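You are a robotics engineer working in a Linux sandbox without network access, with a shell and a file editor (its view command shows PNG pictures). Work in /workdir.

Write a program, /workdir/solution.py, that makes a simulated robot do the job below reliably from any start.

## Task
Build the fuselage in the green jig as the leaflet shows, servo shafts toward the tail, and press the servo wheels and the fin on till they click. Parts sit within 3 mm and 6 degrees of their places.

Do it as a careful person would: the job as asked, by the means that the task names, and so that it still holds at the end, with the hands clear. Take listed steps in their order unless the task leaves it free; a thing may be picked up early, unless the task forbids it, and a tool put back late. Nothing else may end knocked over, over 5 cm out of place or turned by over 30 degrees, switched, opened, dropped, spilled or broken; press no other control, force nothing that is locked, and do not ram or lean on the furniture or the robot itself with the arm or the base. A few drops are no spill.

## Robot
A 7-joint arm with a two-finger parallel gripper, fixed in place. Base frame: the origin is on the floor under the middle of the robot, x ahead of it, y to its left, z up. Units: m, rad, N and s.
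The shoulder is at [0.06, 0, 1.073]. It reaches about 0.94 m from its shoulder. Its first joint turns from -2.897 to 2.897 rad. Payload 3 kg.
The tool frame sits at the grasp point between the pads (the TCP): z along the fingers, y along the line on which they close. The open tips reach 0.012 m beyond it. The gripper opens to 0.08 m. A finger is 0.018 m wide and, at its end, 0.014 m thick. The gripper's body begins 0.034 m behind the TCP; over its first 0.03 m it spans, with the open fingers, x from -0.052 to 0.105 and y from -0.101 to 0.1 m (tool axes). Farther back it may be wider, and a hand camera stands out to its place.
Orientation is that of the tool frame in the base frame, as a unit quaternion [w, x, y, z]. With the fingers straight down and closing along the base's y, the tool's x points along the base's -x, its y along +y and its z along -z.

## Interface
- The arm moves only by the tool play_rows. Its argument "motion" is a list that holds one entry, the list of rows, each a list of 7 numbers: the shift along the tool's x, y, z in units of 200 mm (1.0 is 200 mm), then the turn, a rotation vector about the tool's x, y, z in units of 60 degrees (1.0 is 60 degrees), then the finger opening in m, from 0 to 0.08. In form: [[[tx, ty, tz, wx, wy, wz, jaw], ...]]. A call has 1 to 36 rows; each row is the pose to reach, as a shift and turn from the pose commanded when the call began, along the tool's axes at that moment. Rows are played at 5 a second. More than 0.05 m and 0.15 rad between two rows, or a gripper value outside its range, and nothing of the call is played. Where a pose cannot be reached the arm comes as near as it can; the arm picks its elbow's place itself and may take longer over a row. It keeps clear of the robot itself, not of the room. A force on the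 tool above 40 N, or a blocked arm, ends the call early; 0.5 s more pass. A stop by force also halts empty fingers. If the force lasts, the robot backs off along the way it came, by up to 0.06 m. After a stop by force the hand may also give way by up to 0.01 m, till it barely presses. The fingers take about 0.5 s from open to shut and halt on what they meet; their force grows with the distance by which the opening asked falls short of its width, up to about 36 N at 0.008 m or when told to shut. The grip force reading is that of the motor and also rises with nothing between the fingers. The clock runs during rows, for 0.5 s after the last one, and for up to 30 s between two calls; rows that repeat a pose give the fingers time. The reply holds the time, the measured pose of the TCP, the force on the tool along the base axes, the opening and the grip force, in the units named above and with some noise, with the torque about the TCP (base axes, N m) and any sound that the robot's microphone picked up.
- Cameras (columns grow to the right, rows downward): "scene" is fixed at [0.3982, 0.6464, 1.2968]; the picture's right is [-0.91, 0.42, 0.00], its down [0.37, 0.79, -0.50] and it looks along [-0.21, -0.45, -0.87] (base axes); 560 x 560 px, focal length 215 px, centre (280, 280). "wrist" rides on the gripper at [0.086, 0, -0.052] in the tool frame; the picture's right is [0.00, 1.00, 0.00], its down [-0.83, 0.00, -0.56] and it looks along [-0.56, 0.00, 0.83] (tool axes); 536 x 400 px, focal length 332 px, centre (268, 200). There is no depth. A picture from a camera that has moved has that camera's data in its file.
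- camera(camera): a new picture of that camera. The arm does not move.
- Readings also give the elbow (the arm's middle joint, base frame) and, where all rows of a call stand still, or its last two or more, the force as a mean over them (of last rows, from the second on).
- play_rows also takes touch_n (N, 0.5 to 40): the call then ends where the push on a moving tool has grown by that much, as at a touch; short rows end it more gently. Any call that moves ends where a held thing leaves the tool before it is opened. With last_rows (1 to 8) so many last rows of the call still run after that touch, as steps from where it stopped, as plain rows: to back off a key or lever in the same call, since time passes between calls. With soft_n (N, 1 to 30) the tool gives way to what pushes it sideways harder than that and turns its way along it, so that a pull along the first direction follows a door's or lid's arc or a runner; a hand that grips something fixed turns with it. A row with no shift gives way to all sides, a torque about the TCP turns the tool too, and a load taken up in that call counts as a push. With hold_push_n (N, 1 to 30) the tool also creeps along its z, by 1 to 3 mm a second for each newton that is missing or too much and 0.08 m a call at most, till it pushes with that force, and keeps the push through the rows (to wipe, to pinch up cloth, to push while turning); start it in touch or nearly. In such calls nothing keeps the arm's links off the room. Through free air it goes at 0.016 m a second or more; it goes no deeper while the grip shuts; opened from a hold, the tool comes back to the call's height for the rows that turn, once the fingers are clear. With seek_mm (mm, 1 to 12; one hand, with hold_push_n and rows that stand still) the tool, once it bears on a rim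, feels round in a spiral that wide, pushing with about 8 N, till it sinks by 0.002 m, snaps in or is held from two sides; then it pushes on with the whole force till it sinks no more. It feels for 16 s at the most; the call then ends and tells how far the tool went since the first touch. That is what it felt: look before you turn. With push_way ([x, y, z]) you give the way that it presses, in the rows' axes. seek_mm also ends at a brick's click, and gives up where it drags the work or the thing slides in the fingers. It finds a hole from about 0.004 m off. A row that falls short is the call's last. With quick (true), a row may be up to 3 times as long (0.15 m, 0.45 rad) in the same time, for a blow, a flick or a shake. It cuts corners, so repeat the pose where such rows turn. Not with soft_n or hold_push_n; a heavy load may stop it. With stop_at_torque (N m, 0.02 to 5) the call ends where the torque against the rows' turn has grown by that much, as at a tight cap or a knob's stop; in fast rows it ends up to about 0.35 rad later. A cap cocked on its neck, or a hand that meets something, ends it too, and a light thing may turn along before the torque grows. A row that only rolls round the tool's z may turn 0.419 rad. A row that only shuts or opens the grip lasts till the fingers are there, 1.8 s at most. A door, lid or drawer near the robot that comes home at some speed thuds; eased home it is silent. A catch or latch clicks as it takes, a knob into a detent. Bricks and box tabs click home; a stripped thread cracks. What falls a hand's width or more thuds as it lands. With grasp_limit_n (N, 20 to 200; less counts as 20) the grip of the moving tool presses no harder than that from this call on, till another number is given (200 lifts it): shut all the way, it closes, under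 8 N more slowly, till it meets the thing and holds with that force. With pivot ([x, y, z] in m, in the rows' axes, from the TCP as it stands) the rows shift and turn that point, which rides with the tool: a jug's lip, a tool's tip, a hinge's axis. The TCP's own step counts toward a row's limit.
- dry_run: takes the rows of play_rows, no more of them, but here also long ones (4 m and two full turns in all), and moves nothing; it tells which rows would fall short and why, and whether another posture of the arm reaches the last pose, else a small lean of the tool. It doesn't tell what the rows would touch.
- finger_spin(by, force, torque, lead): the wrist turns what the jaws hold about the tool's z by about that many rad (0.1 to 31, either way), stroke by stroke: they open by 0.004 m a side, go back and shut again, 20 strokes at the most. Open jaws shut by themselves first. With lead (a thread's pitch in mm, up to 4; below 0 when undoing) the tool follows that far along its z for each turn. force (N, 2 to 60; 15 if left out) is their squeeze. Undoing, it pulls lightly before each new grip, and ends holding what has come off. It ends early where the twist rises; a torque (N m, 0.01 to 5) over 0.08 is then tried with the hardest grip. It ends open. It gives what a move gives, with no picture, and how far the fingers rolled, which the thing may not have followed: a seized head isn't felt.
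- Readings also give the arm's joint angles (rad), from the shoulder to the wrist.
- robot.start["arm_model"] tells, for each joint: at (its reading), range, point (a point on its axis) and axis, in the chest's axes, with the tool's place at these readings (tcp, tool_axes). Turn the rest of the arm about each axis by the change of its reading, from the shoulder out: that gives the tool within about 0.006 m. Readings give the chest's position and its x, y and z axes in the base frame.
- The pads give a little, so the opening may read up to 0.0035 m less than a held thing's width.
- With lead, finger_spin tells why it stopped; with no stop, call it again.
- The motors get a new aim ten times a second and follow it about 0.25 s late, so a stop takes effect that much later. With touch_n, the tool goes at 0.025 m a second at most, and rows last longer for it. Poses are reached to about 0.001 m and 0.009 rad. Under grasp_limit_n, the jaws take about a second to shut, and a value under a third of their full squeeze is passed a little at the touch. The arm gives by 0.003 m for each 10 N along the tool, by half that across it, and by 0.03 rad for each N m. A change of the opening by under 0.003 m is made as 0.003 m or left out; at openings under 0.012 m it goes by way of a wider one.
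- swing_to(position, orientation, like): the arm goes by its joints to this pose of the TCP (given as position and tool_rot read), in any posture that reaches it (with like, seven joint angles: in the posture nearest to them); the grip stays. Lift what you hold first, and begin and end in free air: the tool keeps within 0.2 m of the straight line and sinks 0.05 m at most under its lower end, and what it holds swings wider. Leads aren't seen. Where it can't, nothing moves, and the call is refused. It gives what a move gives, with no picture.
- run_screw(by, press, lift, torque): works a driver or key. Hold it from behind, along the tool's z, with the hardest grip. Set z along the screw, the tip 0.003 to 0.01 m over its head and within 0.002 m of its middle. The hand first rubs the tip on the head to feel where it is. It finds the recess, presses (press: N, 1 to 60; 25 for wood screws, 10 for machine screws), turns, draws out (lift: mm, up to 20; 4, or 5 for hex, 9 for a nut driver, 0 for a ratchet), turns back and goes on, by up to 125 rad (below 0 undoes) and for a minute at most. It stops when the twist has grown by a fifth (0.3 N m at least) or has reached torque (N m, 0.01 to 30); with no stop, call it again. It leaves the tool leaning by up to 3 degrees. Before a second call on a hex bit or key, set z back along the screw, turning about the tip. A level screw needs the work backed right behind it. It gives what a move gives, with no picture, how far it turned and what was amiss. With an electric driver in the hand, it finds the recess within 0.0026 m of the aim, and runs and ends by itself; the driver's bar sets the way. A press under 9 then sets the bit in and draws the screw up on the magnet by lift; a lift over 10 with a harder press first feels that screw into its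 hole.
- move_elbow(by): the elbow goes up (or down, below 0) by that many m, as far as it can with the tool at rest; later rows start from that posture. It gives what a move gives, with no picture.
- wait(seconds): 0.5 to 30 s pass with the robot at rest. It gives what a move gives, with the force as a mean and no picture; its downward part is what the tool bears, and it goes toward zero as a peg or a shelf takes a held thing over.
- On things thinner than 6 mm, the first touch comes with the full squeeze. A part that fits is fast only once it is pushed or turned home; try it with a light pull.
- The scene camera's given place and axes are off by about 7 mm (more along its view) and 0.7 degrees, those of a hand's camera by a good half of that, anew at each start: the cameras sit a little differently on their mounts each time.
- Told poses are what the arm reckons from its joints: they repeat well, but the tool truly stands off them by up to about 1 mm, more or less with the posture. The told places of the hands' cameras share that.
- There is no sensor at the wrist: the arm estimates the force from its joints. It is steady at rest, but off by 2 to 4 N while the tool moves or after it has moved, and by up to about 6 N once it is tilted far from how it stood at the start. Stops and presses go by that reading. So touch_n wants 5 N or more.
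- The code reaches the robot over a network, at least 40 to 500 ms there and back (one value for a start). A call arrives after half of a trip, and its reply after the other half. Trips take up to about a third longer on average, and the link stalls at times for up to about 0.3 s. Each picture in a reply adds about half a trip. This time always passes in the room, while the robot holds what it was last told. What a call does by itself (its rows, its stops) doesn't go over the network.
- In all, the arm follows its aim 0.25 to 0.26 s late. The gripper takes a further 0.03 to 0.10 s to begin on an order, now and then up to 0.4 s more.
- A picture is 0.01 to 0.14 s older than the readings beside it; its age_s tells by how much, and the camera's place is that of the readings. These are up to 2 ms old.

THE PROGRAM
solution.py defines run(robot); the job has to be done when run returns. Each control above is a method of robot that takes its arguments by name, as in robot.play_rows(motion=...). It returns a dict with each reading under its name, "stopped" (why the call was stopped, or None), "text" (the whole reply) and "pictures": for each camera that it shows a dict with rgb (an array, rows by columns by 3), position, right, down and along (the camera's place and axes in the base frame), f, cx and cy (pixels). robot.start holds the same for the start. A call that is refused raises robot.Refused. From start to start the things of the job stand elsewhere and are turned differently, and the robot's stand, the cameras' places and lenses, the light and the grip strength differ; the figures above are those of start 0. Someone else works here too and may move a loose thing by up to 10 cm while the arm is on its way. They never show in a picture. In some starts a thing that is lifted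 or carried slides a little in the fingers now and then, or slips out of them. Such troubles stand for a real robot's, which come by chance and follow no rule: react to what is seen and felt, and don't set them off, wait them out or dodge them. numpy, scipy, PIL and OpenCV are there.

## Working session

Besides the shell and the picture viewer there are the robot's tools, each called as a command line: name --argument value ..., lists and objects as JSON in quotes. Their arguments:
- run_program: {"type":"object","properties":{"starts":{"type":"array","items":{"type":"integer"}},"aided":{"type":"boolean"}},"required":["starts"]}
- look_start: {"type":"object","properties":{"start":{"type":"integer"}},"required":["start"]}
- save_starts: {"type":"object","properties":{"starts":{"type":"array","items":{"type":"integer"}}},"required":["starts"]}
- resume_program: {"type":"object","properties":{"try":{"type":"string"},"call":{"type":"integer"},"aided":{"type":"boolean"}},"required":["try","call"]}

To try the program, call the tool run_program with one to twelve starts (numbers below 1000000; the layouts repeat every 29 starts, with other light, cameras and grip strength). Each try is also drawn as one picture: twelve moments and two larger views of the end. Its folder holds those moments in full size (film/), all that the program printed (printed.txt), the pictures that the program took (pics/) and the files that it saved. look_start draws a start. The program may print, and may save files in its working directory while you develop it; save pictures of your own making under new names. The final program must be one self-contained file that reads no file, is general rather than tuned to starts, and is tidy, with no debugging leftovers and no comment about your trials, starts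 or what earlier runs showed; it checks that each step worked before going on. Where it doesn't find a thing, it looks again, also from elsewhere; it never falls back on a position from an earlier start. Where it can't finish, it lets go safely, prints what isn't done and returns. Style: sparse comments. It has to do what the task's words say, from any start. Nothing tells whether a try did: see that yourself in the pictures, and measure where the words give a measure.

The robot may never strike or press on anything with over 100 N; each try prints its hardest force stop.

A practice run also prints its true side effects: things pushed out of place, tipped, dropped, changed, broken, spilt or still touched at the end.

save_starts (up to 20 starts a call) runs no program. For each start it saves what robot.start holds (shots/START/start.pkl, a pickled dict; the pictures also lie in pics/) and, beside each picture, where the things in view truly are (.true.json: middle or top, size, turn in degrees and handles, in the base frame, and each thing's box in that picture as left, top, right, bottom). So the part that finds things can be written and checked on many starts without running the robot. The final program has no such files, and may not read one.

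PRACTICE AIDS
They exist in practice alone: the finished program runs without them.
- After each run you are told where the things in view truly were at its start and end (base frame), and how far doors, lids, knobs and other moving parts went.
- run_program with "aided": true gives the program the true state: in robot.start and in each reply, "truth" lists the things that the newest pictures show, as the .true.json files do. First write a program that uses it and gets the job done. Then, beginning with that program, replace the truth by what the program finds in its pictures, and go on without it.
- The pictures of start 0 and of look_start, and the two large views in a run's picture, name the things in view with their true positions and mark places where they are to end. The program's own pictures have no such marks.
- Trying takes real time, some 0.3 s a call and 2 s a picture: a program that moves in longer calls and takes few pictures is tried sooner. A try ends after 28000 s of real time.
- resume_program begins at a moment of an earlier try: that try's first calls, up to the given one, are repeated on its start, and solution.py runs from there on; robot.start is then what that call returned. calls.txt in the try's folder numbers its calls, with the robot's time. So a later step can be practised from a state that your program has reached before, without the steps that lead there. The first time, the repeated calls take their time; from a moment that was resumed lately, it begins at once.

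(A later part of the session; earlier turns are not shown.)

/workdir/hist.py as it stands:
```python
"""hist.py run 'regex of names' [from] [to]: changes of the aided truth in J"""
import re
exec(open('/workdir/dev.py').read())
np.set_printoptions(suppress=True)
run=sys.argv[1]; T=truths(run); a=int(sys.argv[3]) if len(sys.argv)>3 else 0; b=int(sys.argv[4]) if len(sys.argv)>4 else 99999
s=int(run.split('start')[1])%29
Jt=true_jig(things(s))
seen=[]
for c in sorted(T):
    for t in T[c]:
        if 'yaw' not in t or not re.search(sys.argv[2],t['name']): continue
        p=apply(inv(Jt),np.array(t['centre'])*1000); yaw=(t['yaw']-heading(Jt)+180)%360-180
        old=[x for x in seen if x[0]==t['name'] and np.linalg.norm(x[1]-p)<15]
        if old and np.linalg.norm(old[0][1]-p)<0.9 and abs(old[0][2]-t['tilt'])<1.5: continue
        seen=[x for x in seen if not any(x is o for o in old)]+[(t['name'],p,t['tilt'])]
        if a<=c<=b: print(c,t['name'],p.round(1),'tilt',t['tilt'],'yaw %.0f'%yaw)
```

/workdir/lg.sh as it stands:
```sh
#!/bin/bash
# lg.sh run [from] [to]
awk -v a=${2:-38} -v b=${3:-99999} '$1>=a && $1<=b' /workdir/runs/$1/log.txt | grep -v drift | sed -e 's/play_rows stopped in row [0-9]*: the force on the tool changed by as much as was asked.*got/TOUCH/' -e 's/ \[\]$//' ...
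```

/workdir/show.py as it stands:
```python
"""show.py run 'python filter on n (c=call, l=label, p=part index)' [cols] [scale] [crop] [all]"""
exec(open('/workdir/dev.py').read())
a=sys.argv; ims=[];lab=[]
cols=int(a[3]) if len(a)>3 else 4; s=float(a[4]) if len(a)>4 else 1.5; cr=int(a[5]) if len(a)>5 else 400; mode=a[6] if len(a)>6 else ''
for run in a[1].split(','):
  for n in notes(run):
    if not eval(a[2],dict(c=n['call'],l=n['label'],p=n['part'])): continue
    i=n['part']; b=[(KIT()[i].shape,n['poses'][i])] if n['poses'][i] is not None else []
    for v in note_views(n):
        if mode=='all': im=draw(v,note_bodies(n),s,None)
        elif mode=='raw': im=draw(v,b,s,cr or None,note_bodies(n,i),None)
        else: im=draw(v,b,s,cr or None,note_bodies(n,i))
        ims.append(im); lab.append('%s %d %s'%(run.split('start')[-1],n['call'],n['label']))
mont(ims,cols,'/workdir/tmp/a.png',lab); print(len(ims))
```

```bash
cd /workdir && ls runs | grep -E "^0(22|30)"; W=170 ./lg.sh $(ls runs | grep ^030 | head -1) 0 99999 | head -70; python3 show.py 033_start152 "l=='inspect' and c in (657,687)" 4 1.5 330
```

```text
022_start65
030_start65
38 ===== 9 servo plate clock 75.60 cpu 2.21 real 29.36
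38 way out [26.0, 0, 0]
45 find servo plate (478.5 3.4 17.3|-5.8 -.1 0) .65 .90 .86 2
45 aside servo plate (-95.0 -110.0 1.5|120.0 0 0) (0 26.8 12.5|-90.0 10.0 180.0) 52 74.00 66.00 False 6.28
50 pre-grasp .78 .89 [0 .1 -.4|.1 -.8 0]
52 !! play_rows TOUCH 
52 down True True 29.68 [-1.4, -1.2, 1.6] [.3 .2 .1|.3 -.1 .2]
55 gripped 50.60 52 [-2.0, .3, 1.1] [.3 .1 1.1|.1 -.2 -.3]
56 !! play_rows the held thing left the tool 
56 TROUBLE the servo plate slipped out of the fingers 
59 ===== 9 servo plate clock 115.00 cpu 9.75 real 55.24
59 way out [26.0, 0, 0]
68 find servo plate (478.5 3.5 17.4|-5.9 -.2 -.1) .68 .88 .90 2
68 aside servo plate (-95.0 -110.0 1.5|60.0 0 0) (0 -20.0 11.1|-90.0 0 180.0) 52 66.00 66.00 False 6.27
76 pre-grasp .75 .80 [0 .1 -.4|.2 -.8 0]
78 !! play_rows TOUCH 
78 down True True 28.63 [.2, -.1, 2.0] [-.1 -.4 .5|-.3 .1 .1]
81 gripped 50.60 52 [-1.4, -.4, 2.6] [-.2 0 .6|-.2 .1 .1]
82 loose .28 [-8.5, 4.8, 4.0] 50.60 [0 .3 .1|-.1 0 0]
83 loose 1.06 [-24.9, 17.7, 6.4] 50.80 [.2 1.0 .2|.4 -.2 0]
84 loose 1.63 [-24.0, 17.9, 7.4] 50.80 [.2 1.6 .2|.2 .1 0]
85 loose 2.12 [-23.9, 18.3, 5.4] 50.80 [.4 2.1 .1|.2 -.2 .1]
86 loose 2.69 [-22.6, 19.2, 4.1] 50.80 [.6 2.6 .1|.2 -.2 .1]
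87 loose 3.46 [-24.1, 18.2, 6.0] 50.80 [.4 3.4 .2|.2 .1 .3]
88 loose 3.82 [-20.4, 20.7, 3.8] 50.80 [.5 3.8 .1|0 .3 .1]
89 loose 4.10 [-20.9, 20.5, 3.3] 50.80 [.7 4.1 0|0 0 0]
90 loose 4.45 [-21.5, 21.5, 3.6] 50.80 [.8 4.4 0|0 0 -.1]
91 loose 4.88 [-22.1, 21.2, 4.4] 50.80 [.8 4.8 .1|0 0 -.3]
92 loose 5.37 [-18.0, 22.6, 2.1] 50.80 [.8 5.3 0|-.1 .1 -.3]
93 loose 5.94 [-19.7, 23.9, 2.7] 50.80 [.6 5.9 -.2|-.1 .1 .3]
94 loose 6.58 [-19.1, 22.5, 2.5] 50.80 [.6 6.6 -.2|-.1 .1 .4]
95 loose 7.07 [-20.1, 22.3, 2.4] 50.80 [.8 7.0 -.2|-.2 -.2 .1]
96 loose 7.78 [-19.5, 22.3, 1.0] 51.00 [.5 7.8 .1|.1 -.1 -.1]
97 loose 8.41 [-22.1, 21.5, 3.6] 51.00 [.6 8.4 .1|.2 -.2 0]
98 loose 8.91 [-20.2, 22.0, 2.1] 51.00 [.5 8.9 .1|.1 .1 -.1]
99 loose 9.62 [-19.8, 20.6, 2.3] 50.80 [.5 9.6 -.1|.1 -.1 .1]
100 loose 11.31 [-20.3, 19.9, .6] 50.80 [1.1 11.3 -.2|-.3 .1 -.4]
101 loose 12.52 [-21.9, 20.3, 4.1] 50.80 [1.2 12.5 .2|.3 -.2 .3]
102 loose 13.22 [-22.5, 21.0, 2.8] 50.80 [1.7 13.1 0|-.1 .1 0]
103 loose 13.86 [-23.4, 20.3, 4.9] 50.80 [1.8 13.7 0|-.1 .1 -.1]
104 loose 14.71 [-20.4, 21.6, 3.8] 50.80 [1.6 14.6 -.2|-.3 .2 -.1]
105 loose 15.70 [-20.1, 22.5, 2.8] 50.80 [2.0 15.6 -.1|-.4 .1 0]
106 loose 16.76 [-20.4, 22.3, 3.3] 50.80 [1.9 16.7 0|-.1 0 .3]
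107 loose 17.96 [-19.8, 22.3, 3.0] 50.80 [1.9 17.9 0|-.1 0 .3]
108 loose 19.45 [-20.2, 21.6, 3.4] 50.80 [2.3 19.3 .3|.1 0 .1]
109 loose 20.22 [-17.6, 23.2, 2.4] 50.80 [2.4 20.1 .2|0 0 0]
110 loose 21.21 [-17.9, 23.4, 2.5] 50.80 [2.4 21.1 .2|0 0 0]
111 loose 22.77 [-18.9, 25.7, 2.5] 50.60 [2.4 22.6 .1|0 .1 .1]
112 loose 23.55 [-18.2, 24.2, 2.0] 50.60 [2.1 23.5 0|0 .1 0]
113 loose 48.22 [-.5, 1.1, .2] 50.60 [1.9 48.3 .2|-.2 -.2 -.5]
119   firm .70 .89 slid .74 .88 .68
119 in hand True [-.2 -.5 -1.5|-3.0 -.6 .2]
121 !! play_rows TOUCH 
121 set down [0 .2 2.3|0 .1 .2]
4
```

View /workdir/tmp/a.png

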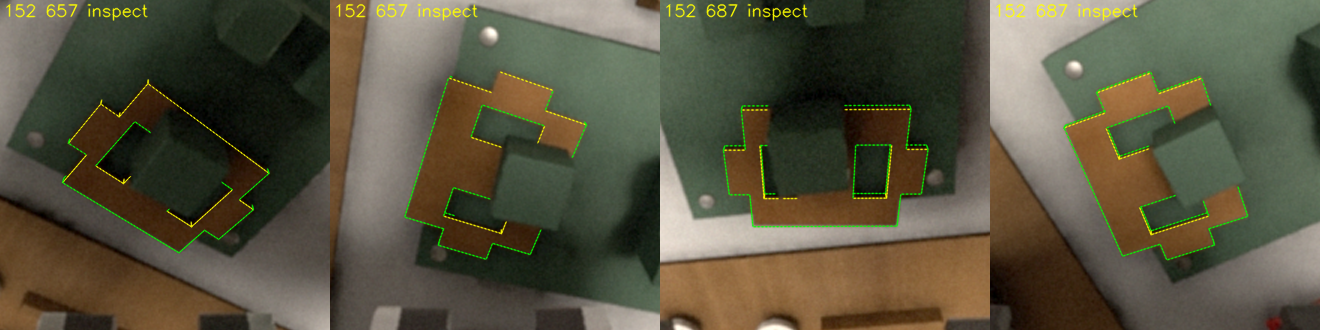

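```bash
cd /workdir && grep -E "servo plate|gripped|down " runs/029_start113/log.txt | grep -A3 -E "(plan|aside) servo plate" | cut -c1-190; grep -E "find servo plate" runs/029_start113/log.txt | cut -c1-120;  for s in 140 143 138; do echo == $s; grep -E "servo plate|gripped|down |passed" runs/033_start$s/log.txt | grep -A4 -E "(plan|aside) servo plate" | cut -c1-190; done; python3 show.py 033_start142 "l=='inspect' and c in (806,) or l=='pre-grasp' and c==811" 3 1.0 0 all
```

```text
420 aside servo plate (-80.0 -140.0 6.6|-60.0 0.0 8.0) (0.0 18.2 14.0|90.0 30.0 180.0) 52 66.00 66.00 True 10.67
425 TROUBLE the servo plate has moved 
427 ===== 9 servo plate clock 764.90 cpu 57.16 real 995.69
435 find servo plate (554.4 232.6 1.5|154.0 -0.1 0.0) 0.72 0.86 1.06 2
--
469 plan servo plate (225.0 0.0 60.5|0.0 0.0 0.0) (0.0 5.6 13.5|90.0 20.0 180.0) 52 66.00 66.00 False 3.37
478 down True True 14.65 [-0.8, 0.6, 2.6] [-0.5 -0.1 -0.2|0.0 -0.0 -0.0]
481 gripped 50.70 52 [0.2, 0.1, 1.1] [-0.1 -0.2 -0.0|0.0 -0.0 -0.0]
504 check servo plate 0.68 0.68 [0.8 -0.3 0.1|-0.1 -0.0 0.0]
40 find servo plate (518.3 271.3 1.5|152.3 0.0 0.0) 0.73 0.73 1.03 11
420 find servo plate (518.3 271.1 1.4|-27.7 0.0 0.0) 0.73 0.82 1.06 2
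435 find servo plate (554.4 232.6 1.5|154.0 -0.1 0.0) 0.72 0.86 1.06 2
442 find servo plate (554.3 232.8 1.5|154.1 -0.0 -0.0) 0.75 0.83 1.08 2
== 140
1125 aside servo plate (-80.0 -140.0 1.5|120.0 0.0 0.0) (0.0 -14.4 13.0|90.0 -15.0 180.0) 52 66.00 66.00 True None 4.13 8.10
1134 down True True 14.02 [-1.4, 0.0, -0.5] [0.3 -0.4 -0.6|-0.1 0.2 0.0]
1137 gripped 51.00 52 [-0.6, 0.6, -2.5] [-0.1 -0.5 0.4|-0.0 0.0 0.1]
1145 set down [0.2 0.1 1.1|0.0 0.3 -0.0]
1148 ===== 9 servo plate clock 2254.70 cpu 358.65 real 2327.95
--
1183 plan servo plate (225.0 0.0 60.5|0.0 0.0 0.0) (0.0 0.0 11.1|90.0 0.0 180.0) 52 66.00 66.00 False None 1.34 1.40
1190 down True True 11.77 [0.3, -1.1, -0.1] [0.0 0.3 -0.9|-0.2 0.0 0.1]
1193 gripped 50.80 52 [0.0, -0.1, -0.9] [-0.1 0.1 0.0|0.2 0.1 0.1]
1215 check servo plate 0.49 0.79 [0.4 -1.0 0.2|0.1 0.2 0.1]
1231 down False False 35.87 [-0.5, -0.1, 1.0] [-0.0 -0.6 -0.1|-0.1 -0.1 0.0]
== 143
== 138
695 aside servo plate (-95.0 -95.0 1.5|90.0 0.0 0.0) (0.0 7.9 11.8|-90.0 5.0 180.0) 52 66.00 66.00 True None 3.00 6.82
703 down True True 19.78 [1.0, 3.5, -0.2] [0.3 -0.3 0.0|-0.0 -0.1 -0.1]
706 gripped 0.00 52 [0.3, 3.2, 2.4] [0.2 -0.4 2.2|0.2 0.0 -0.1]
707 TROUBLE the grip on the servo plate failed 
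709 ===== 9 servo plate clock 1333.90 cpu 161.24 real 1350.90
--
717 aside servo plate (-80.0 -125.0 1.5|0.0 0.0 0.0) (0.0 -16.8 12.5|90.0 10.0 180.0) 52 66.00 66.00 False None 1.46 5.34
724 down False False 18.82 [1.2, 2.5, -2.0] [-0.0 0.1 0.3|0.1 -0.0 0.0]
726 gripped 50.80 52 [1.1, 2.4, -2.0] [-0.0 0.1 0.3|0.2 0.1 0.0]
735 set down [-0.0 -0.5 -0.1|-0.1 0.3 0.2]
738 ===== 9 servo plate clock 1413.60 cpu 167.40 real 1430.01
--
784 plan servo plate (225.0 0.0 60.5|0.0 0.0 0.0) (0.0 0.0 11.1|90.0 0.0 180.0) 52 66.00 66.00 False None 1.34 1.40
796 down True True 12.03 [-0.1, 1.0, -1.1] [-0.2 -0.3 -0.3|-0.0 -0.0 0.0]
799 gripped 51.00 52 [0.7, 1.2, -1.4] [-0.1 -0.2 0.6|-0.1 -0.1 0.0]
821 check servo plate 0.51 0.78 [0.4 -0.2 0.2|0.1 0.1 -0.0]
846 down False False 30.51 [-0.4, 1.6, -0.6] [0.3 -0.2 -0.3|0.1 -0.1 -0.2]
3
```

View /workdir/tmp/a.png

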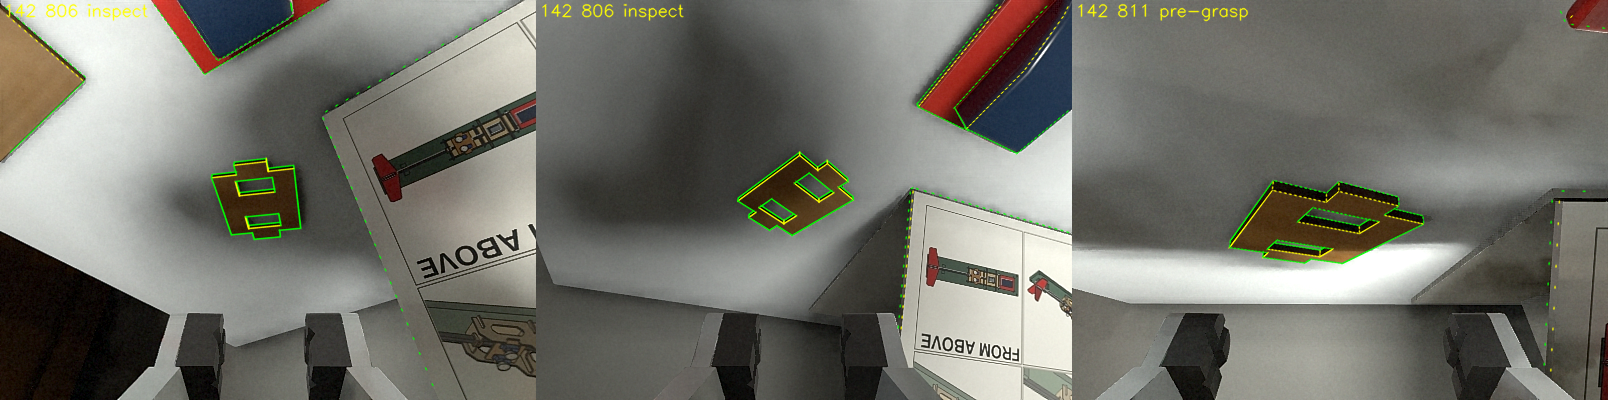

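```bash
cd /workdir && W=175 ./lg.sh 033_start136 196 450 | grep -vE "firm|in hand|base |TOUCH"
```

```text
196 DROP firewall (41.5 45.3 72.4|-34.7 -.2 -.1) from 72.40
200 TROUBLE the firewall slipped out of the fingers 
201 ===== 2 firewall clock 364.80 cpu 54.47 real 439.13
211 find firewall (52.6 85.0 2.1|-90.3 65.0 -.3) .61 .83 .95 2
218 find firewall (52.7 85.4 2.0|-89.7 65.4 .5) .55 .81 .88 2
218 aside firewall (97.0 105.0 4.0|90.0 0 0) (-13.7 0 46.4|0 -40.0 180.0) 58.40 72.40 72.40 True None 8.46 14.21
223 pre-grasp .54 .42 [-.7 1.0 -.1|.3 1.4 -.9]
225 down False False 32.78 [-.4, -1.3, 2.2] [-.2 -.1 -.2|.1 -.1 .3]
227 gripped .00 58.40 [0, -.6, 2.5] [-.1 0 .6|.2 -.1 .2]
228 TROUBLE the grip on the firewall failed 
230 ===== 2 firewall clock 426.90 cpu 76.92 real 498.66
239 find firewall (79.7 89.1 7.1|-91.4 74.3 -10.1) .54 .82 .87 2
246 find firewall (79.3 89.5 5.7|-88.2 71.4 -7.2) .55 .73 .84 2
246 aside firewall (551.4 303.6 1.5|-60.0 82.0 0) (-11.6 -.7 47.3|14.3 -71.1 168.7) 59.00 73.00 73.00 True None 1.13 17.09
251 pre-grasp .59 .72 [.4 0 -1.4|-.1 -.3 -.3]
253 down False False 32.05 [-.2, -.5, .9] [.1 .4 .2|-.3 -.3 .1]
255 gripped 57.40 59.00 [-.2, -.5, .8] [-.1 .3 .1|-.3 -.3 .1]
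263 set down [3.3 .4 -.4|0 .3 0]
266 ===== 2 firewall clock 524.50 cpu 103.22 real 618.21
274 find firewall (553.0 302.1 1.5|109.1 89.8 169.4) .54 .86 .88 2
274 aside firewall (596.2 258.8 1.5|-60.0 90.0 0) (-11.4 0 51.9|169.3 -89.8 10.6) 59.00 73.00 73.00 True None 1.97 16.92
280 pre-grasp .50 .76 [-.2 -.5 -.2|-.5 .5 -.1]
282 down True True 12.23 [-1.1, -.9, .6] [-.1 .3 -.5|-.1 -.1 -.1]
285 gripped 57.40 59.00 [-.6, -1.2, .7] [.1 -.1 .1|.1 0 -.1]
293 set down [.3 -.3 -.2|-.3 -.2 .1]
296 ===== 2 firewall clock 592.20 cpu 124.45 real 686.95
304 find firewall (596.7 259.0 1.7|-105.4 89.9 -44.9) .53 .85 .87 2
304 aside firewall (596.2 258.8 1.5|-60.0 90.0 0) (-11.0 -2.7 27.5|-89.9 -.3 -90.1) 56.00 70.00 70.00 True None 1.33 16.28
309 pre-grasp .51 .82 [-.5 -1.1 -.5|.1 -.9 -.6]
311 down True True 12.18 [.2, -.9, 1.0] [0 .5 -.3|-.1 -.2 -.1]
314 gripped 54.20 56.00 [-.4, -1.3, -.1] [0 .5 .7|0 -.2 -.1]
322 set down [.6 .4 -1.0|-.3 -.1 .3]
325 ===== 2 firewall clock 657.30 cpu 144.35 real 767.14
334 find firewall (596.7 259.1 1.7|-105.6 89.7 -45.0) .53 .85 .87 2
334 aside firewall (596.2 273.8 1.5|-60.0 90.0 0) (-10.8 -.1 48.2|-78.6 -89.0 -101.2) 59.00 73.00 73.00 True None 1.44 16.44
340 pre-grasp .48 .79 [.2 -.7 -.3|-.6 .5 -.2]
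342 down True True 11.95 [-.3, -.3, .4] [0 1.0 -.7|-.2 -.1 -.4]
345 gripped 57.40 59.00 [-1.5, -.2, -.3] [-.3 -.1 0|-.2 -.1 .1]
353 set down [-.4 .3 -.8|-.4 .3 -.1]
356 ===== 2 firewall clock 727.80 cpu 165.30 real 855.84
364 find firewall (596.8 275.1 1.7|-130.7 89.8 -70.4) .54 .86 .88 2
364 aside firewall (596.2 273.8 1.5|-60.0 90.0 0) (-11.0 -20.2 27.5|90.2 .1 90.1) 56.00 70.00 70.00 True None 1.47 16.47
371 pre-grasp .53 .85 [-.1 -.2 -.5|-.7 -.2 .9]
373 down True True 12.18 [-1.8, -.1, .6] [0 .3 -.3|.3 .1 0]
376 gripped 54.20 56.00 [-.8, .2, .6] [0 .1 .1|.1 .1 0]
384 set down [.1 .6 -1.0|0 -.2 -.1]
387 ===== 2 firewall clock 797.50 cpu 185.25 real 925.99
396 find firewall (596.9 274.1 1.7|-110.9 89.7 -50.1) .53 .86 .87 2
396 aside firewall (596.2 258.8 1.5|-60.0 90.0 0) (-11.4 -1.7 27.5|-86.2 -.1 -90.2) 56.00 70.00 70.00 True None 1.46 16.42
401 pre-grasp .52 .83 [-.3 -1.2 -.8|.2 -.9 -.5]
403 down True True 12.90 [-.4, -.9, 1.0] [0 -.2 0|-.3 .1 -.1]
406 gripped 54.20 56.00 [0, -.7, .1] [0 .2 .8|-.1 .2 -.1]
414 set down [-.2 .4 .5|0 .3 .1]
417 ===== 2 firewall clock 865.00 cpu 205.12 real 997.94
426 find firewall (597.9 258.7 1.7|-103.3 89.8 -42.6) .52 .86 .86 2
426 aside firewall (596.2 258.8 1.5|-60.0 90.0 0) (-10.9 -.3 27.5|90.1 -1.7 90.2) 56.00 70.00 70.00 True None 1.32 16.27
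433 pre-grasp .55 .82 [-.1 -.1 -.4|-.7 -.1 .7]
435 down True True 11.95 [-1.0, .6, .4] [.2 .3 -.6|.3 .1 -.1]
438 gripped 54.50 56.00 [-1.0, -.5, -.6] [0 -.2 .1|-.1 .1 -.2]
446 set down [-.7 .4 -.4|0 -.2 .1]
448 FAILED firewall
449 ===== 3 window former clock 940.20 cpu 227.31 real 1093.15
```

```bash
cd /workdir && W=175 ./lg.sh 033_start137 210 480 | grep -E "=====|find|aside|plan|gripped|TROUBLE|set down"| cut -c1-160
```

```text
214 TROUBLE the window former slipped out of the fingers 
215 ===== 3 window former clock 388.60 cpu 55.51 real 487.07
223 find window former (168.1 25.7 20.9|91.3 -87.8 143.7) .62 .59 .86 2
230 find window former (168.2 25.9 20.3|88.6 -88.1 146.4) .62 .73 .91 2
230 aside window former (-113.8 -202.5 1.5|-120.0 -90.0 0) (11.8 0 49.1|0 85.0 -180.0) 58.40 80.00 72.40 False None 4.35 18.67
239 gripped 57.10 58.40 [.6, .3, -.1] [.1 0 .3|.1 -.1 -.2]
247 set down [-.1 -.8 .4|-.2 .1 .1]
250 ===== 3 window former clock 465.80 cpu 73.73 real 566.01
257 find window former (-114.1 -201.7 1.5|-92.3 -89.9 -27.9) .57 .93 .94 2
257 aside window former (445.0 130.0 0|30.0 0 0) (14.1 0 56.5|0 55.0 180.0) 58.40 72.40 72.40 False None 6.53 11.73
267 gripped 57.10 58.40 [-.9, 1.9, 1.0] [-.5 -.2 .8|.1 -.1 .1]
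275 set down [-.3 -.5 -.4|0 -.1 -.2]
279 ===== 3 window former clock 536.00 cpu 80.58 real 636.56
290 find window former (444.5 127.1 1.9|-161.2 88.7 -8.1) .49 .94 .87 2
297 find window former (444.6 126.9 1.8|170.9 88.5 -35.5) .50 .94 .87 2
297 aside window former (-113.8 -202.5 1.5|60.0 90.0 0) (-12.1 0 57.0|0 90.0 0) 58.40 67.40 72.40 False None 5.02 19.36
308 gripped 57.10 58.40 [.4, 1.0, .9] [.3 .5 .4|0 .2 -.1]
316 set down [-.1 -.2 -.3|-.1 0 .2]
319 ===== 3 window former clock 628.50 cpu 96.60 real 715.91
327 find window former (-113.5 -202.9 1.5|-105.4 89.9 -165.4) .57 .94 .94 2
327 aside window former (445.0 130.0 0|-150.0 0 0) (-14.1 0 56.5|180.0 55.0 180.0) 58.40 72.40 72.40 False None 6.54 11.73
337 gripped 57.10 58.40 [2.2, .5, .6] [-.3 .2 1.0|-.1 0 .1]
339 TROUBLE the window former slipped out of the fingers 
341 ===== 3 window former clock 665.40 cpu 101.76 real 742.72
350 find window former (-112.3 -201.2 1.5|11.3 89.9 -48.1) .53 .92 .90 2
350 aside window former (445.0 130.0 0|30.0 0 0) (14.1 0 56.5|0 55.0 180.0) 58.40 72.40 72.40 False None 6.53 11.73
360 gripped 57.10 58.40 [2.2, -.1, 2.1] [-.4 -.6 .5|.1 -.2 .1]
368 set down [.1 -.2 0|-.1 .1 .1]
372 ===== 3 window former clock 737.20 cpu 107.44 real 799.41
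381 find window former (439.8 128.4 1.7|6.7 -86.4 23.4) .55 .93 .92 2
387 find window former (440.1 128.4 2.0|-3.9 -87.2 33.6) .54 .93 .92 2
387 aside window former (-113.8 -202.5 1.5|60.0 90.0 0) (-12.1 0 57.0|0 90.0 0) 58.40 67.40 72.40 False None 5.42 19.76
399 gripped 57.10 58.40 [0, -.2, -.5] [.3 -.3 -.3|-.2 0 .2]
407 set down [.3 -.2 -.5|0 -.1 .1]
410 ===== 3 window former clock 825.50 cpu 123.74 real 896.43
420 find window former (-113.7 -202.8 1.4|149.9 89.9 89.9) .53 .92 .90 2
420 aside window former (445.0 130.0 0|30.0 0 0) (14.1 0 56.5|0 55.0 180.0) 58.40 72.40 72.40 False None 6.54 11.73
430 gripped 57.10 58.40 [.5, 1.9, -1.4] [-.8 -.3 .4|.1 -.2 0]
438 set down [.4 .4 -.3|.1 -.1 .3]
442 ===== 3 window former clock 898.70 cpu 129.35 real 959.25
451 find window former (448.4 132.7 1.5|-162.0 -89.9 12.1) .54 .92 .91 2
458 find window former (448.4 132.7 1.5|-140.5 -89.8 -9.2) .57 .94 .95 2
458 aside window former (460.0 130.0 0|-150.0 0 0) (-14.1 0 56.5|180.0 55.0 180.0) 58.40 72.40 72.40 True None 7.87 13.07
468 gripped 57.10 58.40 [.3, 2.0, 2.4] [0 -.1 1.0|.1 .2 .2]
476 set down [-.4 0 -.1|-.1 0 .3]
480 ===== 4 forked former clock 959.80 cpu 136.12 real 1027.22
```

```bash
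cd /workdir && for s in 136 137 138 139 140 142 143 144 145 152; do echo "== $s"; awk '/DROP.*(former|firewall)|slipped/ && /former|firewall/ {on=1} /===== (6|7|8) /{on=0} on' runs/033_start$s/log.txt | grep -E "DROP|^[0-9]+ (aside|plan|TROUBLE|FAILED)" | grep -v "slipped" | sed -e 's/-0\.0\b/0/g; s/\.0\b//g; s/\.00//g; s/ None//; s/False/F/; s/True/T/' | awk '{k=$2 $3 $5 $6; if(k!=p) print; p=k}' | cut -c1-135 | head -${N:-14}; done
```

```text
== 136
196 DROP firewall (41.5 45.3 72.4|-34.7 -0.2 -0.1) from 72.40
218 aside firewall (97 105 4|90 0 0) (-13.7 0 46.4|0 -40 180) 58.40 72.40 72.40 T 8.46 14.21
228 TROUBLE the grip on the firewall failed 
246 aside firewall (551.4 303.6 1.5|-60 82 0) (-11.6 -0.7 47.3|14.3 -71.1 168.7) 59 73 73 T 1.13 17.09
274 aside firewall (596.2 258.8 1.5|-60 90 0) (-11.4 0 51.9|169.3 -89.8 10.6) 59 73 73 T 1.97 16.92
334 aside firewall (596.2 273.8 1.5|-60 90 0) (-10.8 -0.1 48.2|-78.6 -89 -101.2) 59 73 73 T 1.44 16.44
396 aside firewall (596.2 258.8 1.5|-60 90 0) (-11.4 -1.7 27.5|-86.2 -0.1 -90.2) 56 70 70 T 1.46 16.42
448 FAILED firewall
459 plan window former (90 0 5|0 0 0) (0 -22 61|90 0 180) 3 17 17 F 0.66 0.72
498 plan forked former (180 0 5|0 0 0) (0 -22 55|90 0 180) 3 17 17 F 0.63 0.63
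537 plan low former (270 0 5|0 0 0) (0 22 45|-90 0 180) 3 17 17 F 0.64 0.70
550 DROP low former (264.9 8.8 41|9.3 0.1 -0.1) from 40.96
564 plan low former (270 0 5|0 0 0) (0 -22 45|90 0 180) 3 17 17 F 0.58 0.64
== 137
210 DROP window former (165.3 24.8 74.4|-124.4 0 0) from 74.39
230 aside window former (-113.8 -202.5 1.5|-120 -90 0) (11.8 0 49.1|0 85 -180) 58.40 80 72.40 F 4.35 18.67
257 aside window former (445 130 0|30 0 0) (14.1 0 56.5|0 55 180) 58.40 72.40 72.40 F 6.53 11.73
297 aside window former (-113.8 -202.5 1.5|60 90 0) (-12.1 0 57|0 90 0) 58.40 67.40 72.40 F 5.02 19.36
327 aside window former (445 130 0|-150 0 0) (-14.1 0 56.5|180 55 180) 58.40 72.40 72.40 F 6.54 11.73
387 aside window former (-113.8 -202.5 1.5|60 90 0) (-12.1 0 57|0 90 0) 58.40 67.40 72.40 F 5.42 19.76
420 aside window former (445 130 0|30 0 0) (14.1 0 56.5|0 55 180) 58.40 72.40 72.40 F 6.54 11.73
458 aside window former (460 130 0|-150 0 0) (-14.1 0 56.5|180 55 180) 58.40 72.40 72.40 T 7.87 13.07
479 FAILED window former
491 plan forked former (180 0 5|0 0 0) (0 22 55|-90 0 180) 3 17 17 F 0.61 0.67
528 plan low former (270 0 5|0 0 0) (0 22 45|-90 0 180) 3 17 17 F 0.64 0.71
542 DROP low former (253.3 35.4 41.1|0.1 0 0) from 41.09
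566 TROUBLE the low former cannot be lined up 
569 TROUBLE again the low former met something on its way
== 138
387 DROP forked former (99.2 68.1 37.5|62.3 0 0.2) from 37.44
409 aside forked former (-80 -95 0|-120 0 0) (-14 0 55.2|0 -60 180) 58.40 80 72.40 T 8.58 14.15
422 TROUBLE the grip on the forked former failed 
434 aside forked former (-128.8 -127.5 1.5|60 90 0) (-11.1 -29 43.5|-90 0 -90) 63 77 77 F 4.94 18.87
466 plan forked former (180 0 5|0 0 0) (13.9 0 59.1|0 45 180) 58.40 72.40 72.40 F 7.08 9.18
507 plan low former (270 0 5|0 0 0) (0 22 41|-90 -10 180) 3 17 17 F 0.59 0.67
== 139
181 DROP window former (165 23.8 66.2|-124.8 0.2 -0.2) from 66.16
194 plan window former (90 0 5|0 0 0) (0 22 61|-90 0 180) 3 17 17 F 0.60 0.66
231 plan forked former (180 0 5|0 0 0) (0 -22 55|90 0 180) 3 17 17 F 0.63 0.65
243 DROP forked former (181.4 29.2 70.7|-45.9 -0.2 0.1) from 70.69
265 aside forked former (412.5 111.2 1.5|30 90 0) (-11.1 29 43.5|-90 0 -90) 63 80 77 F 4.90 17.05
295 plan forked former (180 0 5|0 0 0) (13.9 0 59.1|0 45 180) 58.40 72.40 72.40 F 7.09 9.41
344 plan low former (270 0 5|0 0 0) (0 22 45|-90 0 180) 3 17 17 F 0.64 0.70
356 DROP low former (217.7 92.7 36.3|81 0.5 0) from 36.29
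378 aside low former (438.8 117.8 1.5|-150 -90 0) (14 0 37.4|0 75 -180) 58.40 72.40 72.40 F 5.59 20.01
437 aside low former (415 145 0|30 0 0) (14 0 41.2|180 -60 180) 58.40 72.40 72.40 F 6.12 11.83
471 plan low former (270 0 5|0 0 0) (0 22 45|90 0 180) 3 17 17 F 0.69 0.75
== 140
253 DROP firewall (49.4 54.3 60.9|31 -0.4 -0.1) from 60.81
273 aside firewall (337.5 -110 1.5|180 90 0) (-13 -23.4 33.5|105 0 90) 43 57 57 F 5.56 27.81
303 aside firewall (460 127.5 1.5|-90 90 0) (-11.1 0 2|180 -90 0) 36 58 50 F 5.19 27.12
345 TROUBLE the grip on the firewall failed 
355 aside firewall (295 -82.5 1.5|90 -90 0) (11.8 0 50.9|180 85 0) 58.40 72.40 72.40 F 5.09 27.13
389 aside firewall (295 -82.5 1.5|-90 90 0) (-11.8 0 50.9|0 85 0) 58.40 72.40 72.40 F 4.95 26.99
514 FAILED firewall
526 plan window former (90 0 5|0 0 0) (0 -22 61|90 0 180) 3 17 17 F 0.66 0.72
540 DROP window former (132.2 18 82.4|-69.4 0.2 -0.1) from 82.32
574 aside window former (110.5 -122.4 2.5|60 0 8) (14 0 55.2|180 -60 180) 58.40 72.40 72.40 F 8.16 14.80
613 aside window former (115 -162.5 1.5|-90 -90 0) (12.5 0 50.2|0 80 -180) 58.40 72.40 72.40 F 4.89 19.88
643 aside window former (115 -119.7 4.7|0 0 -15) (14.1 0 65.9|-6 59.6 173) 59 73 73 T 2.86 11.08
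684 aside window former (392.5 115 1.5|180 -90 0) (11 41.3 24.8|89.9 -2.9 -90.4) 26 40 40 T 1.79 22.18
718 aside window former (115 -162.5 1.5|90 90 0) (-14.5 0 52.6|180 70 180) 58.40 72.40 72.40 T 10.41 25.47
== 142
232 DROP firewall (29.7 42.4 72.7|-0.1 -0.1 0) from 72.65
253 aside firewall (-71.2 38.8 1.5|-150 90 0) (-11.1 29 33.5|-90 0 -90) 43 57 57 F 5.05 26.87
289 aside firewall (-71.2 -6.2 1.5|-150 90 0) (-11.1 0 2|180 -90 0) 36 50 58 F 4.78 26.71
316 aside firewall (-86.2 -171.2 1.5|-150 90 0) (-11.1 0 2|0 90 0) 36 58 50 F 5.13 26.68
325 TROUBLE the fingers met something by the firewall 
336 aside firewall (-52.5 -35 1.5|180 90 0) (-11.8 0 50.9|0 85 0) 58.40 72.40 72.40 F 4.91 26.91
367 aside firewall (-71.2 38.8 1.5|-150 90 0) (-11.1 29 33.5|-90 0 -90) 43 57 57 F 5.05 26.67
436 aside firewall (-86.2 8.8 1.5|-150 90 0) (-11.1 0 2|180 -90 0) 36 50 50 F 4.78 26.35
487 FAILED firewall
496 plan window former (90 0 5|0 0 0) (0 -22 61|90 0 180) 3 17 17 F 0.66 0.72
537 plan forked former (180 0 5|0 0 0) (0 -22 55|90 0 180) 3 17 17 F 0.63 0.63
576 plan low former (270 0 5|0 0 0) (0 -22 45|90 0 180) 3 17 17 F 0.64 0.70
588 DROP low former (230.7 68.1 37.9|-14.3 -0.1 0.1) from 37.87
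604 plan low former (270 0 5|0 0 0) (0 22 45|-90 0 180) 3 17 17 F 0.58 0.64
== 143
212 DROP window former (310.1 98.6 36.1|96.9 0 -0.3) from 36.05
233 plan window former (90 0 5|0 0 0) (0 22 61|-90 -10 180) 3 17 17 F 0.65 0.79
270 plan forked former (180 0 5|0 0 0) (0 -22 55|90 0 180) 3 17 17 F 0.63 0.63
283 DROP forked former (181.2 3.4 43.4|-4.5 -0.1 0.1) from 43.34
449 TROUBLE the forked former was not found 
832 FAILED forked former
840 plan low former (270 0 5|0 0 0) (0 0 49|0 0 180) 58.40 72.40 67.40 F 4.53 5.13
== 144
318 DROP low former (209.3 103.9 36|-90.2 -1.3 0.1) from 35.97
332 plan low former (270 0 5|0 0 0) (0 0 49|180 0 180) 58.40 72.40 67.40 F 4.50 5.21
== 145
263 DROP window former (290.8 95.1 60.3|-89.8 0.3 -0.1) from 60.30
284 plan window former (90 0 5|0 0 0) (14.1 0 57.8|180 -50 180) 58.40 64.40 72.40 F 10.17 12.87
326 plan forked former (180 0 5|0 0 0) (0 22 55|90 10 180) 3 17 17 F 0.77 0.91
365 plan low former (270 0 5|0 0 0) (0 -22 45|90 0 180) 3 17 17 F 0.64 0.70
== 152
240 DROP window former (275.5 81.9 55.2|-159.7 0.2 -0.6) from 55.03
253 plan window former (90 0 5|0 0 0) (0 22 61|-90 0 180) 3 17 17 F 0.60 0.66
290 plan forked former (180 0 5|0 0 0) (0 22 55|-90 0 180) 3 17 17 F 0.61 0.61
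327 plan low former (270 0 5|0 0 0) (0 -22 45|90 0 180) 3 17 17 F 0.64 0.70
340 DROP low former (267.6 3 40.9|0 0.1 0) from 40.91
364 aside low former (-161.2 -47.2 1.5|30 90 0) (-14 0 37.4|0 -75 180) 58.40 72.40 72.40 F 5.37 19.60
397 aside low former (-80 -95 0|90 0 0) (13.9 0 45.1|0 45 180) 58.40 72.40 72.40 F 7.29 11.65
436 plan low former (270 0 5|0 0 0) (0 22 45|-90 0 180) 3 17 17 F 0.58 0.64
```

```bash
cd /workdir && cat src/b_models.py
```

```text
# ---------------------------------------------------------------- the kit

SLOTS = (0, 90, 180, 270)
DOWEL_HOLES = (-28, 28)


def jig():
    slots = [rect(x - 2.9, x + 2.9, -20, 20) for x in SLOTS]
    return [Prism('green', 'z', 0, 16, rect(-30, 500, -52, 52), slots),
            *[box('floor', x + 4, x + 86, -28.5, 28.5, 16, 19) for x in SLOTS[:3]],
            Prism('black', 'z', 19, 28, rect(7, 83, -18, 18), [rect(13.2, 76.8, -11.8, 11.8)]),
            Prism('black', 'z', 19, 28, rect(115, 155, -15, 15), [rect(121.2, 148.8, -8.8, 8.8)]),
            Prism('green', 'x', 402, 418, mirrored([(20, 16), (20, 47), (7.4, 47), (5.4, 44), (5.4, 38)])),
            box('green', 453, 477, -12, 12, 16, 38, 0.8)]


def racks():
    def block(*size):
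        return box('rack', *size, 0.8)

    def cradle(x0, x1, y, wide, gap, top, floor):
        outline = mirrored([(wide, 4), (wide, top), (gap, top), (gap, floor)])
        return Prism('rack', 'x', x0, x1, np.add(outline, (y, 0)))

    solids = [block(-65, 370, 87, 123, 0, 4), block(380, 440, -135, -65, 0, 4), block(535, 665, -185, 150, 0, 4)]
    for x in (-15, 97, 209, 321):
        solids += [block(x - 38, x + 38, 95, 103.1, 4, 14), block(x - 38, x + 38, 106.9, 115, 4, 14)]
    for x in (35, 205):
        solids += [block(x - 8, x + 8, -215, -78, 0, 4), cradle(x - 8, x + 8, -98, 14, 6, 26, 20)]
        solids += [cradle(x - 8, x + 8, y, 13, 2, 20, 6) for y in (-198, -153)]
    solids += [cradle(x, x + 8, y, 11, 3.4, 20, 16) for x in (380, 432) for y in (-120, -80)]
    solids += [block(x - 4, x + 4, -220, -150, 0, 12) for x in (365, 455)]
    solids += [block(x - 3, x + 3, -10, 50, 4, 14) for x in (582, 618)]
    for x in (570, 632):
        solids += [Prism('rack', 'z', 4, 12, rect(x - 17, x + 17, -173.5, -150.5),
                         [rect(x - 12.2, x + 12.2, -168.7, -155.3)]),
                   post('rack', x, -112, 6, 4, 12, 16), post('rack', x, -112, 1.6, 12, 16, 8)]
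    return solids


def former(height, paint='wood', cut=(), holes=()):
    half = [(18, 0), (18, 12), (39, 12), (39, 37), (34.5, 37), (32.8, 33), (32.8, 24), (29.2, 24),
            (29.2, height - 5), (26.7, height), *cut]
    return [Prism(paint, 'x', -1.5, 1.5, mirrored(half), holes)]


def formers():
    return [former(55, 'ply', holes=[circle(0, 40, 7)]), former(75, holes=[octagon(-19, 19, 29, 64, 5)]),
            former(75, cut=[(20, 75), (20, 51), (16, 47), (7.5, 47), (5.3, 43), (5.3, 34)]),
            former(49, cut=[(7.5, 49), (5.3, 45), (5.3, 34)])]


def battery():
    return [box('yellow', -31, 31, -11, 11, -16, 16, 2.5)]


def receiver():
    return [box('grey', -13, 13, -8, 8, -21, 21, 1.8)]


def side():
    bottom = [(x + u, v) for x in (-135, -45, 45, 135)
              for u, v in ((-3.3, 0), (-1.8, 4), (-1.8, 12), (1.8, 12), (1.8, 4), (3.3, 0))]
    top = [(146, 0), (146, 36), (130, 50), (102.3, 50), (100.3, 47), (100.3, 43), (79.7, 43), (79.7, 47),
           (77.7, 50), (62, 50), (50, 66), (-41, 66), (-51, 45), (-146, 45), (-146, 0)]
    holes = [octagon(-28, 28, 14, 40, 8), octagon(62, 118, 12, 32, 7), *[circle(x, 56, 3.5, 10) for x in DOWEL_HOLES]]
    return [Prism('wood', 'y', -1.5, 1.5, bottom + top, holes)]


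def boom():
    return [box('black', -163, 163, -5, 5, -5, 5, 0.5), box('floor', 109, 161, -12, 12, 5, 8),
            *[box('ply', x, x + 5, -9.5, 9.5, -8, 9) for x in (-67, -58)],
            *[post('white', x, 0, 2.5, 8, 20.5, 14) for x in (120, 150)]]


def servo_plate():
    outline = mirrored([(10, -36.5), (10, -28.7), (26, -28.7), (26, 28.7), (10, 28.7), (10, 36.5)])
    return [Prism('ply', 'z', -1.5, 1.5, outline, [rect(-11.9, 11.9, y - 6.4, y + 6.4) for y in (-17, 17)])]


def servo():
    return [box('blue', -11.4, 11.4, -5.9, 5.9, -16, 8, 0.7), box('blue', -16, -11.4, -5.9, 5.9, 0, 2, 0.3),
            box('blue', 11.4, 16, -5.9, 5.9, 0, 2, 0.3), post('blue', 5.5, 0, 5.6, 8, 12, 16),
            post('white', 5.5, 0, 2.2, 12, 15.4, 14)]


def wheel():
    return [Prism('white', 'z', 5.5, 9, circle(0, 0, 10.55, 28), faint_foot=True),
            Prism('white', 'z', 0, 5.5, circle(0, 0, 4.2, 14), [circle(0, 0, 2.3, 10)])]


def dowel():
    tips = [Prism('dowel', 'y', *sorted((sign * a, sign * b)), circle(0, 0, radius, 8), radius=0.3)
            for sign in (-1, 1) for a, b, radius in ((45.5, 48, 2.6), (48, 50, 1.9))]
    return [Prism('dowel', 'y', -45.5, 45.5, circle(0, 0, 2.95, 24)), *tips]


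def hatch():
    canopy = [(-32, 3), (35.3, 3), (35.3, 22.7), (4, 22.7), (-16.5, 16.5), (-32, 5.3)]
    return [box('red', -42.5, 42.5, -32.5, 32.5, 0, 3, 0.4), Prism('navy', 'y', -17.4, 17.4, canopy, radius=3),
            box('floor', -36, 36, -28, 28, -5, 0)]


def tailplane():
    half = [(-29, 12), (-8, 86), (20, 86), (29, 80)]
    outline = half + [(x, -y) for x, y in reversed(half)]
    return [Prism('red', 'z', -2, 2, outline, [circle(x, 0, 2.9, 14) for x in (-15, 15)])]


def fin():
    return [Prism('white', 'z', 0, 11, octagon(-24, 24, -7, 7, 3)),
            Prism('red', 'y', -2, 2, [(-23.2, 11), (29.5, 11), (31.5, 76.5), (25.8, 82), (8.2, 82)])]


FIXTURES = Shape(jig() + racks(), 2.5)
TABLE = Shape([box('table', -212, 697, -255, 455, -20, 0)], 40)
LEAFLET = Shape([box('paper', -210, 210, 0, 3, 3, 300)], 6)
LEAFLET_LEAN = turn(EX, -29)
WORKBENCH_EDGE, WORKBENCH_TOP = 772, 132
```

```bash
cd /workdir && echo 143; W=150 ./lg.sh 033_start143 283 470 | grep -E "=====|find forked|aside|plan|gripped|TROUBLE|set down" | head -24; python3 hist.py 033_start143 "forked" 280 470 | tail -3; echo 135; W=150 ./lg.sh 033_start135 740 1145 | grep -E "=====|DROP|find servo wheel|aside|plan|gripped|TROUBLE|set down|flipped" | head -70
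```

```text
143
287 TROUBLE the forked former slipped out of the fingers 
289 ===== 4 forked former clock 588.20 cpu 65.63 real 627.84
300 find forked former (335.1 213.6 16.5|54.3 -60.7 -75.6) .45 -.23 .34 2
311 find forked former (114.4 -87.8 39.0|89.6 .1 90.1) .25 -.77 -.06 5
318 find forked former (87.9 -139.2 13.9|103.6 6.5 -2.8) .17 -.50 -.03 2
318 find forked former (410.4 -160.3 6.9|-95.6 -11.3 12.3) .23 -.27 .11 7
324 find forked former (231.4 31.3 19.2|-100.8 51.2 -8.3) .41 -.77 .10 2
364 find forked former (57.4 -198.8 39.0|-89.1 .1 -90.0) .42 .51 .63 11
364 find tailplane (426.9 -186.8 13.9|96.1 -1.2 .3) .75 .53 .97 11
373 find forked former (196.4 -108.8 18.3|-91.3 31.7 36.8) .26 -.64 .01 2
373 find forked former (50.4 262.9 86.3|-110.0 39.5 15.6) .34 -.46 .14 22
380 find forked former (51.4 263.2 87.0|-108.8 39.2 14.5) .32 -.30 .20 2
380 find forked former (12.6 252.4 74.6|62.7 -27.0 -178.3) .09 -.31 -.04 24
387 find forked former (-11.7 226.7 46.5|3.2 -7.6 99.6) .26 .11 .30 2
424 find forked former (178.5 -153.5 39.0|89.5 -.3 -90.0) .26 .61 .51 11
424 find tailplane (427.0 -186.9 13.9|96.3 -.8 -.1) .72 .55 .94 11
432 find forked former (262.3 62.4 16.2|69.2 8.4 -11.0) .62 .68 .82 2
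440 find forked former (186.1 -82.9 34.6|-89.0 -31.1 -78.8) .58 -.70 .24 2
440 find forked former (697.2 59.5 0|-.8 -.2 .1) .11 -.05 .09 41
449 find forked former (581.0 311.1 10.6|13.6 27.5 -16.2) .56 -.44 .29 2
449 find forked former (106.2 -270.4 39.0|80.0 .1 -90.1) .03 .06 .06 43
449 TROUBLE the forked former was not found 
450 ===== 4 forked former clock 870.30 cpu 114.12 real 879.42
457 find forked former (113.3 17.9 6.2|91.2 -5.2 -7.7) .42 -.55 .03 2
282 forked former [183.8  17.  103. ] tilt 0 yaw 155
283 forked former [181.6   3.5  81. ] tilt 0 yaw 175
284 forked former [213.5   1.4  20. ] tilt 90 yaw 7
135
740 ===== 13 servo wheel clock 1181.10 cpu 114.09 real 1216.60
747 find servo wheel (632.9 -106.6 11.7|2.5 27.5 -63.2) .63 .88 .98 2
747 plan servo wheel (230.5 -17.0 74.0|0 0 0) (0 5.1 13.3|-90.0 -40.0 180.0) 21 35.00 35.00 False None 1.63 2.93
758 gripped 19.40 21 [-1.9, -.2, .7] [-.3 0 .4|-.2 0 0]
761 DROP servo wheel (312.7 -40.9 62.2|56.9 -.1 22.3) from 60.67
765 TROUBLE the servo wheel slipped out of the fingers 
767 ===== 13 servo wheel clock 1231.60 cpu 116.30 real 1259.36
775 find servo wheel (293.6 -38.2 25.0|177.1 0 180.0) .44 .94 .81 2
775 aside servo wheel (97.8 -218.9 20.6|150.0 0 98.0) (0 -1.8 -7.5|90.0 -30.0 0) 21 27.00 35.00 False None 6.12 19.57
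786 gripped 18.80 21 [0, .3, -.3] [-.1 -.2 -.2|0 0 0]
796 set down [0 -4.8 .8|0 -.1 -.1]
800 ===== 13 servo wheel clock 1306.50 cpu 140.86 real 1356.80
811 find servo wheel (326.6 -175.9 15.4|171.6 -27.9 -178.3) .48 .16 .55 2
817 find servo wheel (412.0 -55.4 10.5|137.2 90.0 179.7) .14 .84 .47 2
826 find servo wheel (96.7 -217.4 10.4|60.3 -89.9 178.2) .34 .09 .37 7
832 find servo wheel (237.8 -90.7 11.0|33.2 -3.3 105.6) .55 .20 .63 2
841 find servo wheel (94.5 -210.7 .7|179.1 -32.4 -11.2) .61 .23 .70 2
848 find servo wheel (-142.6 -33.6 13.8|-112.6 -63.0 170.5) .63 .16 .69 2
855 find servo wheel (-219.6 -163.9 10.5|.2 -90.0 -173.7) .17 .29 .29 2
855 find servo wheel (97.1 -217.8 10.3|-118.3 89.8 -177.4) .38 .13 .44 15
863 find servo wheel (125.6 -61.3 22.0|-142.9 53.0 -153.0) .39 .54 .60 2
869 find servo wheel (-148.9 -3.4 14.2|169.1 5.1 -115.5) .57 -.15 .51 2
908 find tailplane (420.7 -181.3 14.0|92.8 -.8 .3) .75 .50 .95 11
908 find servo wheel (330.3 -32.7 26.5|80.0 -89.9 -2.9) .32 -.10 .28 11
908 find servo wheel (97.0 -217.7 10.4|-120.3 89.7 -179.6) .37 .11 .41 30
916 find servo wheel (22.7 -59.6 12.3|-149.9 73.9 4.5) .42 .45 .60 2
916 TROUBLE the servo wheel was not found 
918 ===== 13 servo wheel clock 1475.40 cpu 176.09 real 1553.19
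925 find servo wheel (-175.5 52.4 12.1|-101.1 58.8 -156.1) .49 .05 .51 2
935 find servo wheel (-30.0 -3.4 23.6|-57.8 -84.0 115.0) .50 .73 .77 2
945 find servo wheel (-83.8 131.4 0|15.7 0 0) .14 .29 .26 2
957 find servo wheel (323.4 -43.3 26.5|15.9 0 -90.0) .24 .36 .38 9
965 find servo wheel (239.6 164.0 4.5|-67.4 -27.3 -9.1) .49 .03 .49 2
973 find servo wheel (526.2 172.7 13.4|-15.1 -20.8 119.7) .55 .07 .58 2
981 find servo wheel (371.6 316.5 8.1|12.0 -36.8 175.6) .55 .26 .56 2
988 find servo wheel (385.5 213.1 13.0|81.7 -12.9 124.8) .34 .20 .42 2
988 find servo wheel (-221.1 157.7 10.4|-98.4 0 -90.0) .18 .29 .30 17
993 find servo wheel (-210.2 353.3 14.3|-61.1 -35.1 -147.1) .34 .27 .44 1
1033 find tailplane (420.7 -181.3 13.8|92.8 -.7 .3) .75 .49 .95 11
1033 find servo wheel (-209.6 -93.7 2.2|-79.3 -7.2 51.2) .22 .26 .29 11
1033 find servo wheel (-220.3 -78.9 10.4|-88.9 0 -90.0) .17 .29 .29 29
1033 TROUBLE the servo wheel was not found 
1034 ===== 13 servo wheel clock 1640.50 cpu 206.77 real 1722.60
1074 find tailplane (421.1 -181.4 13.6|92.8 .1 .1) .76 .53 .97 11
1074 find servo wheel (-219.6 -34.4 10.5|-83.3 0 -90.0) .16 .29 .27 11
1074 find servo wheel (97.6 -215.9 10.5|-36.1 0 -89.9) .37 .05 .39 11
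1082 find servo wheel (96.8 -218.3 11.0|-29.8 -1.8 -98.3) .43 .12 .48 2
1082 aside servo wheel (-50.0 -197.0 2.7|0 0 41.0) (0 9.4 10.6|90.0 70.0 180.0) 21 35.00 35.00 False None 1.89 6.42
1091 gripped 19.20 21 [-1.0, 1.0, .8] [.5 -.2 .2|.1 .1 .3]
1099 set down [.2 -.5 -.5|-.2 -.1 .3]
1103 ===== 13 servo wheel clock 1755.40 cpu 231.38 real 1839.67
1113 find servo wheel (-51.7 -195.4 1.1|151.3 -21.4 -28.4) .54 .15 .60 2
1113 plan servo wheel (230.5 -17.0 74.0|0 0 0) (0 3.4 16.6|-90.0 -20.0 180.0) 21 35.00 35.00 False None 1.31 1.63
1122 gripped 19.00 21 [-1.2, 0, .4] [-.1 .1 0|-.1 -.1 -.3]
1143 TROUBLE the servo wheel slipped out of the fingers 
1145 ===== 14 dowel clock 1831.70 cpu 235.05 real 1936.66
1145 RESULT ['servo wheel', 'dowel', 'dowel', 'hatch', 'tailplane', 'fin']
```

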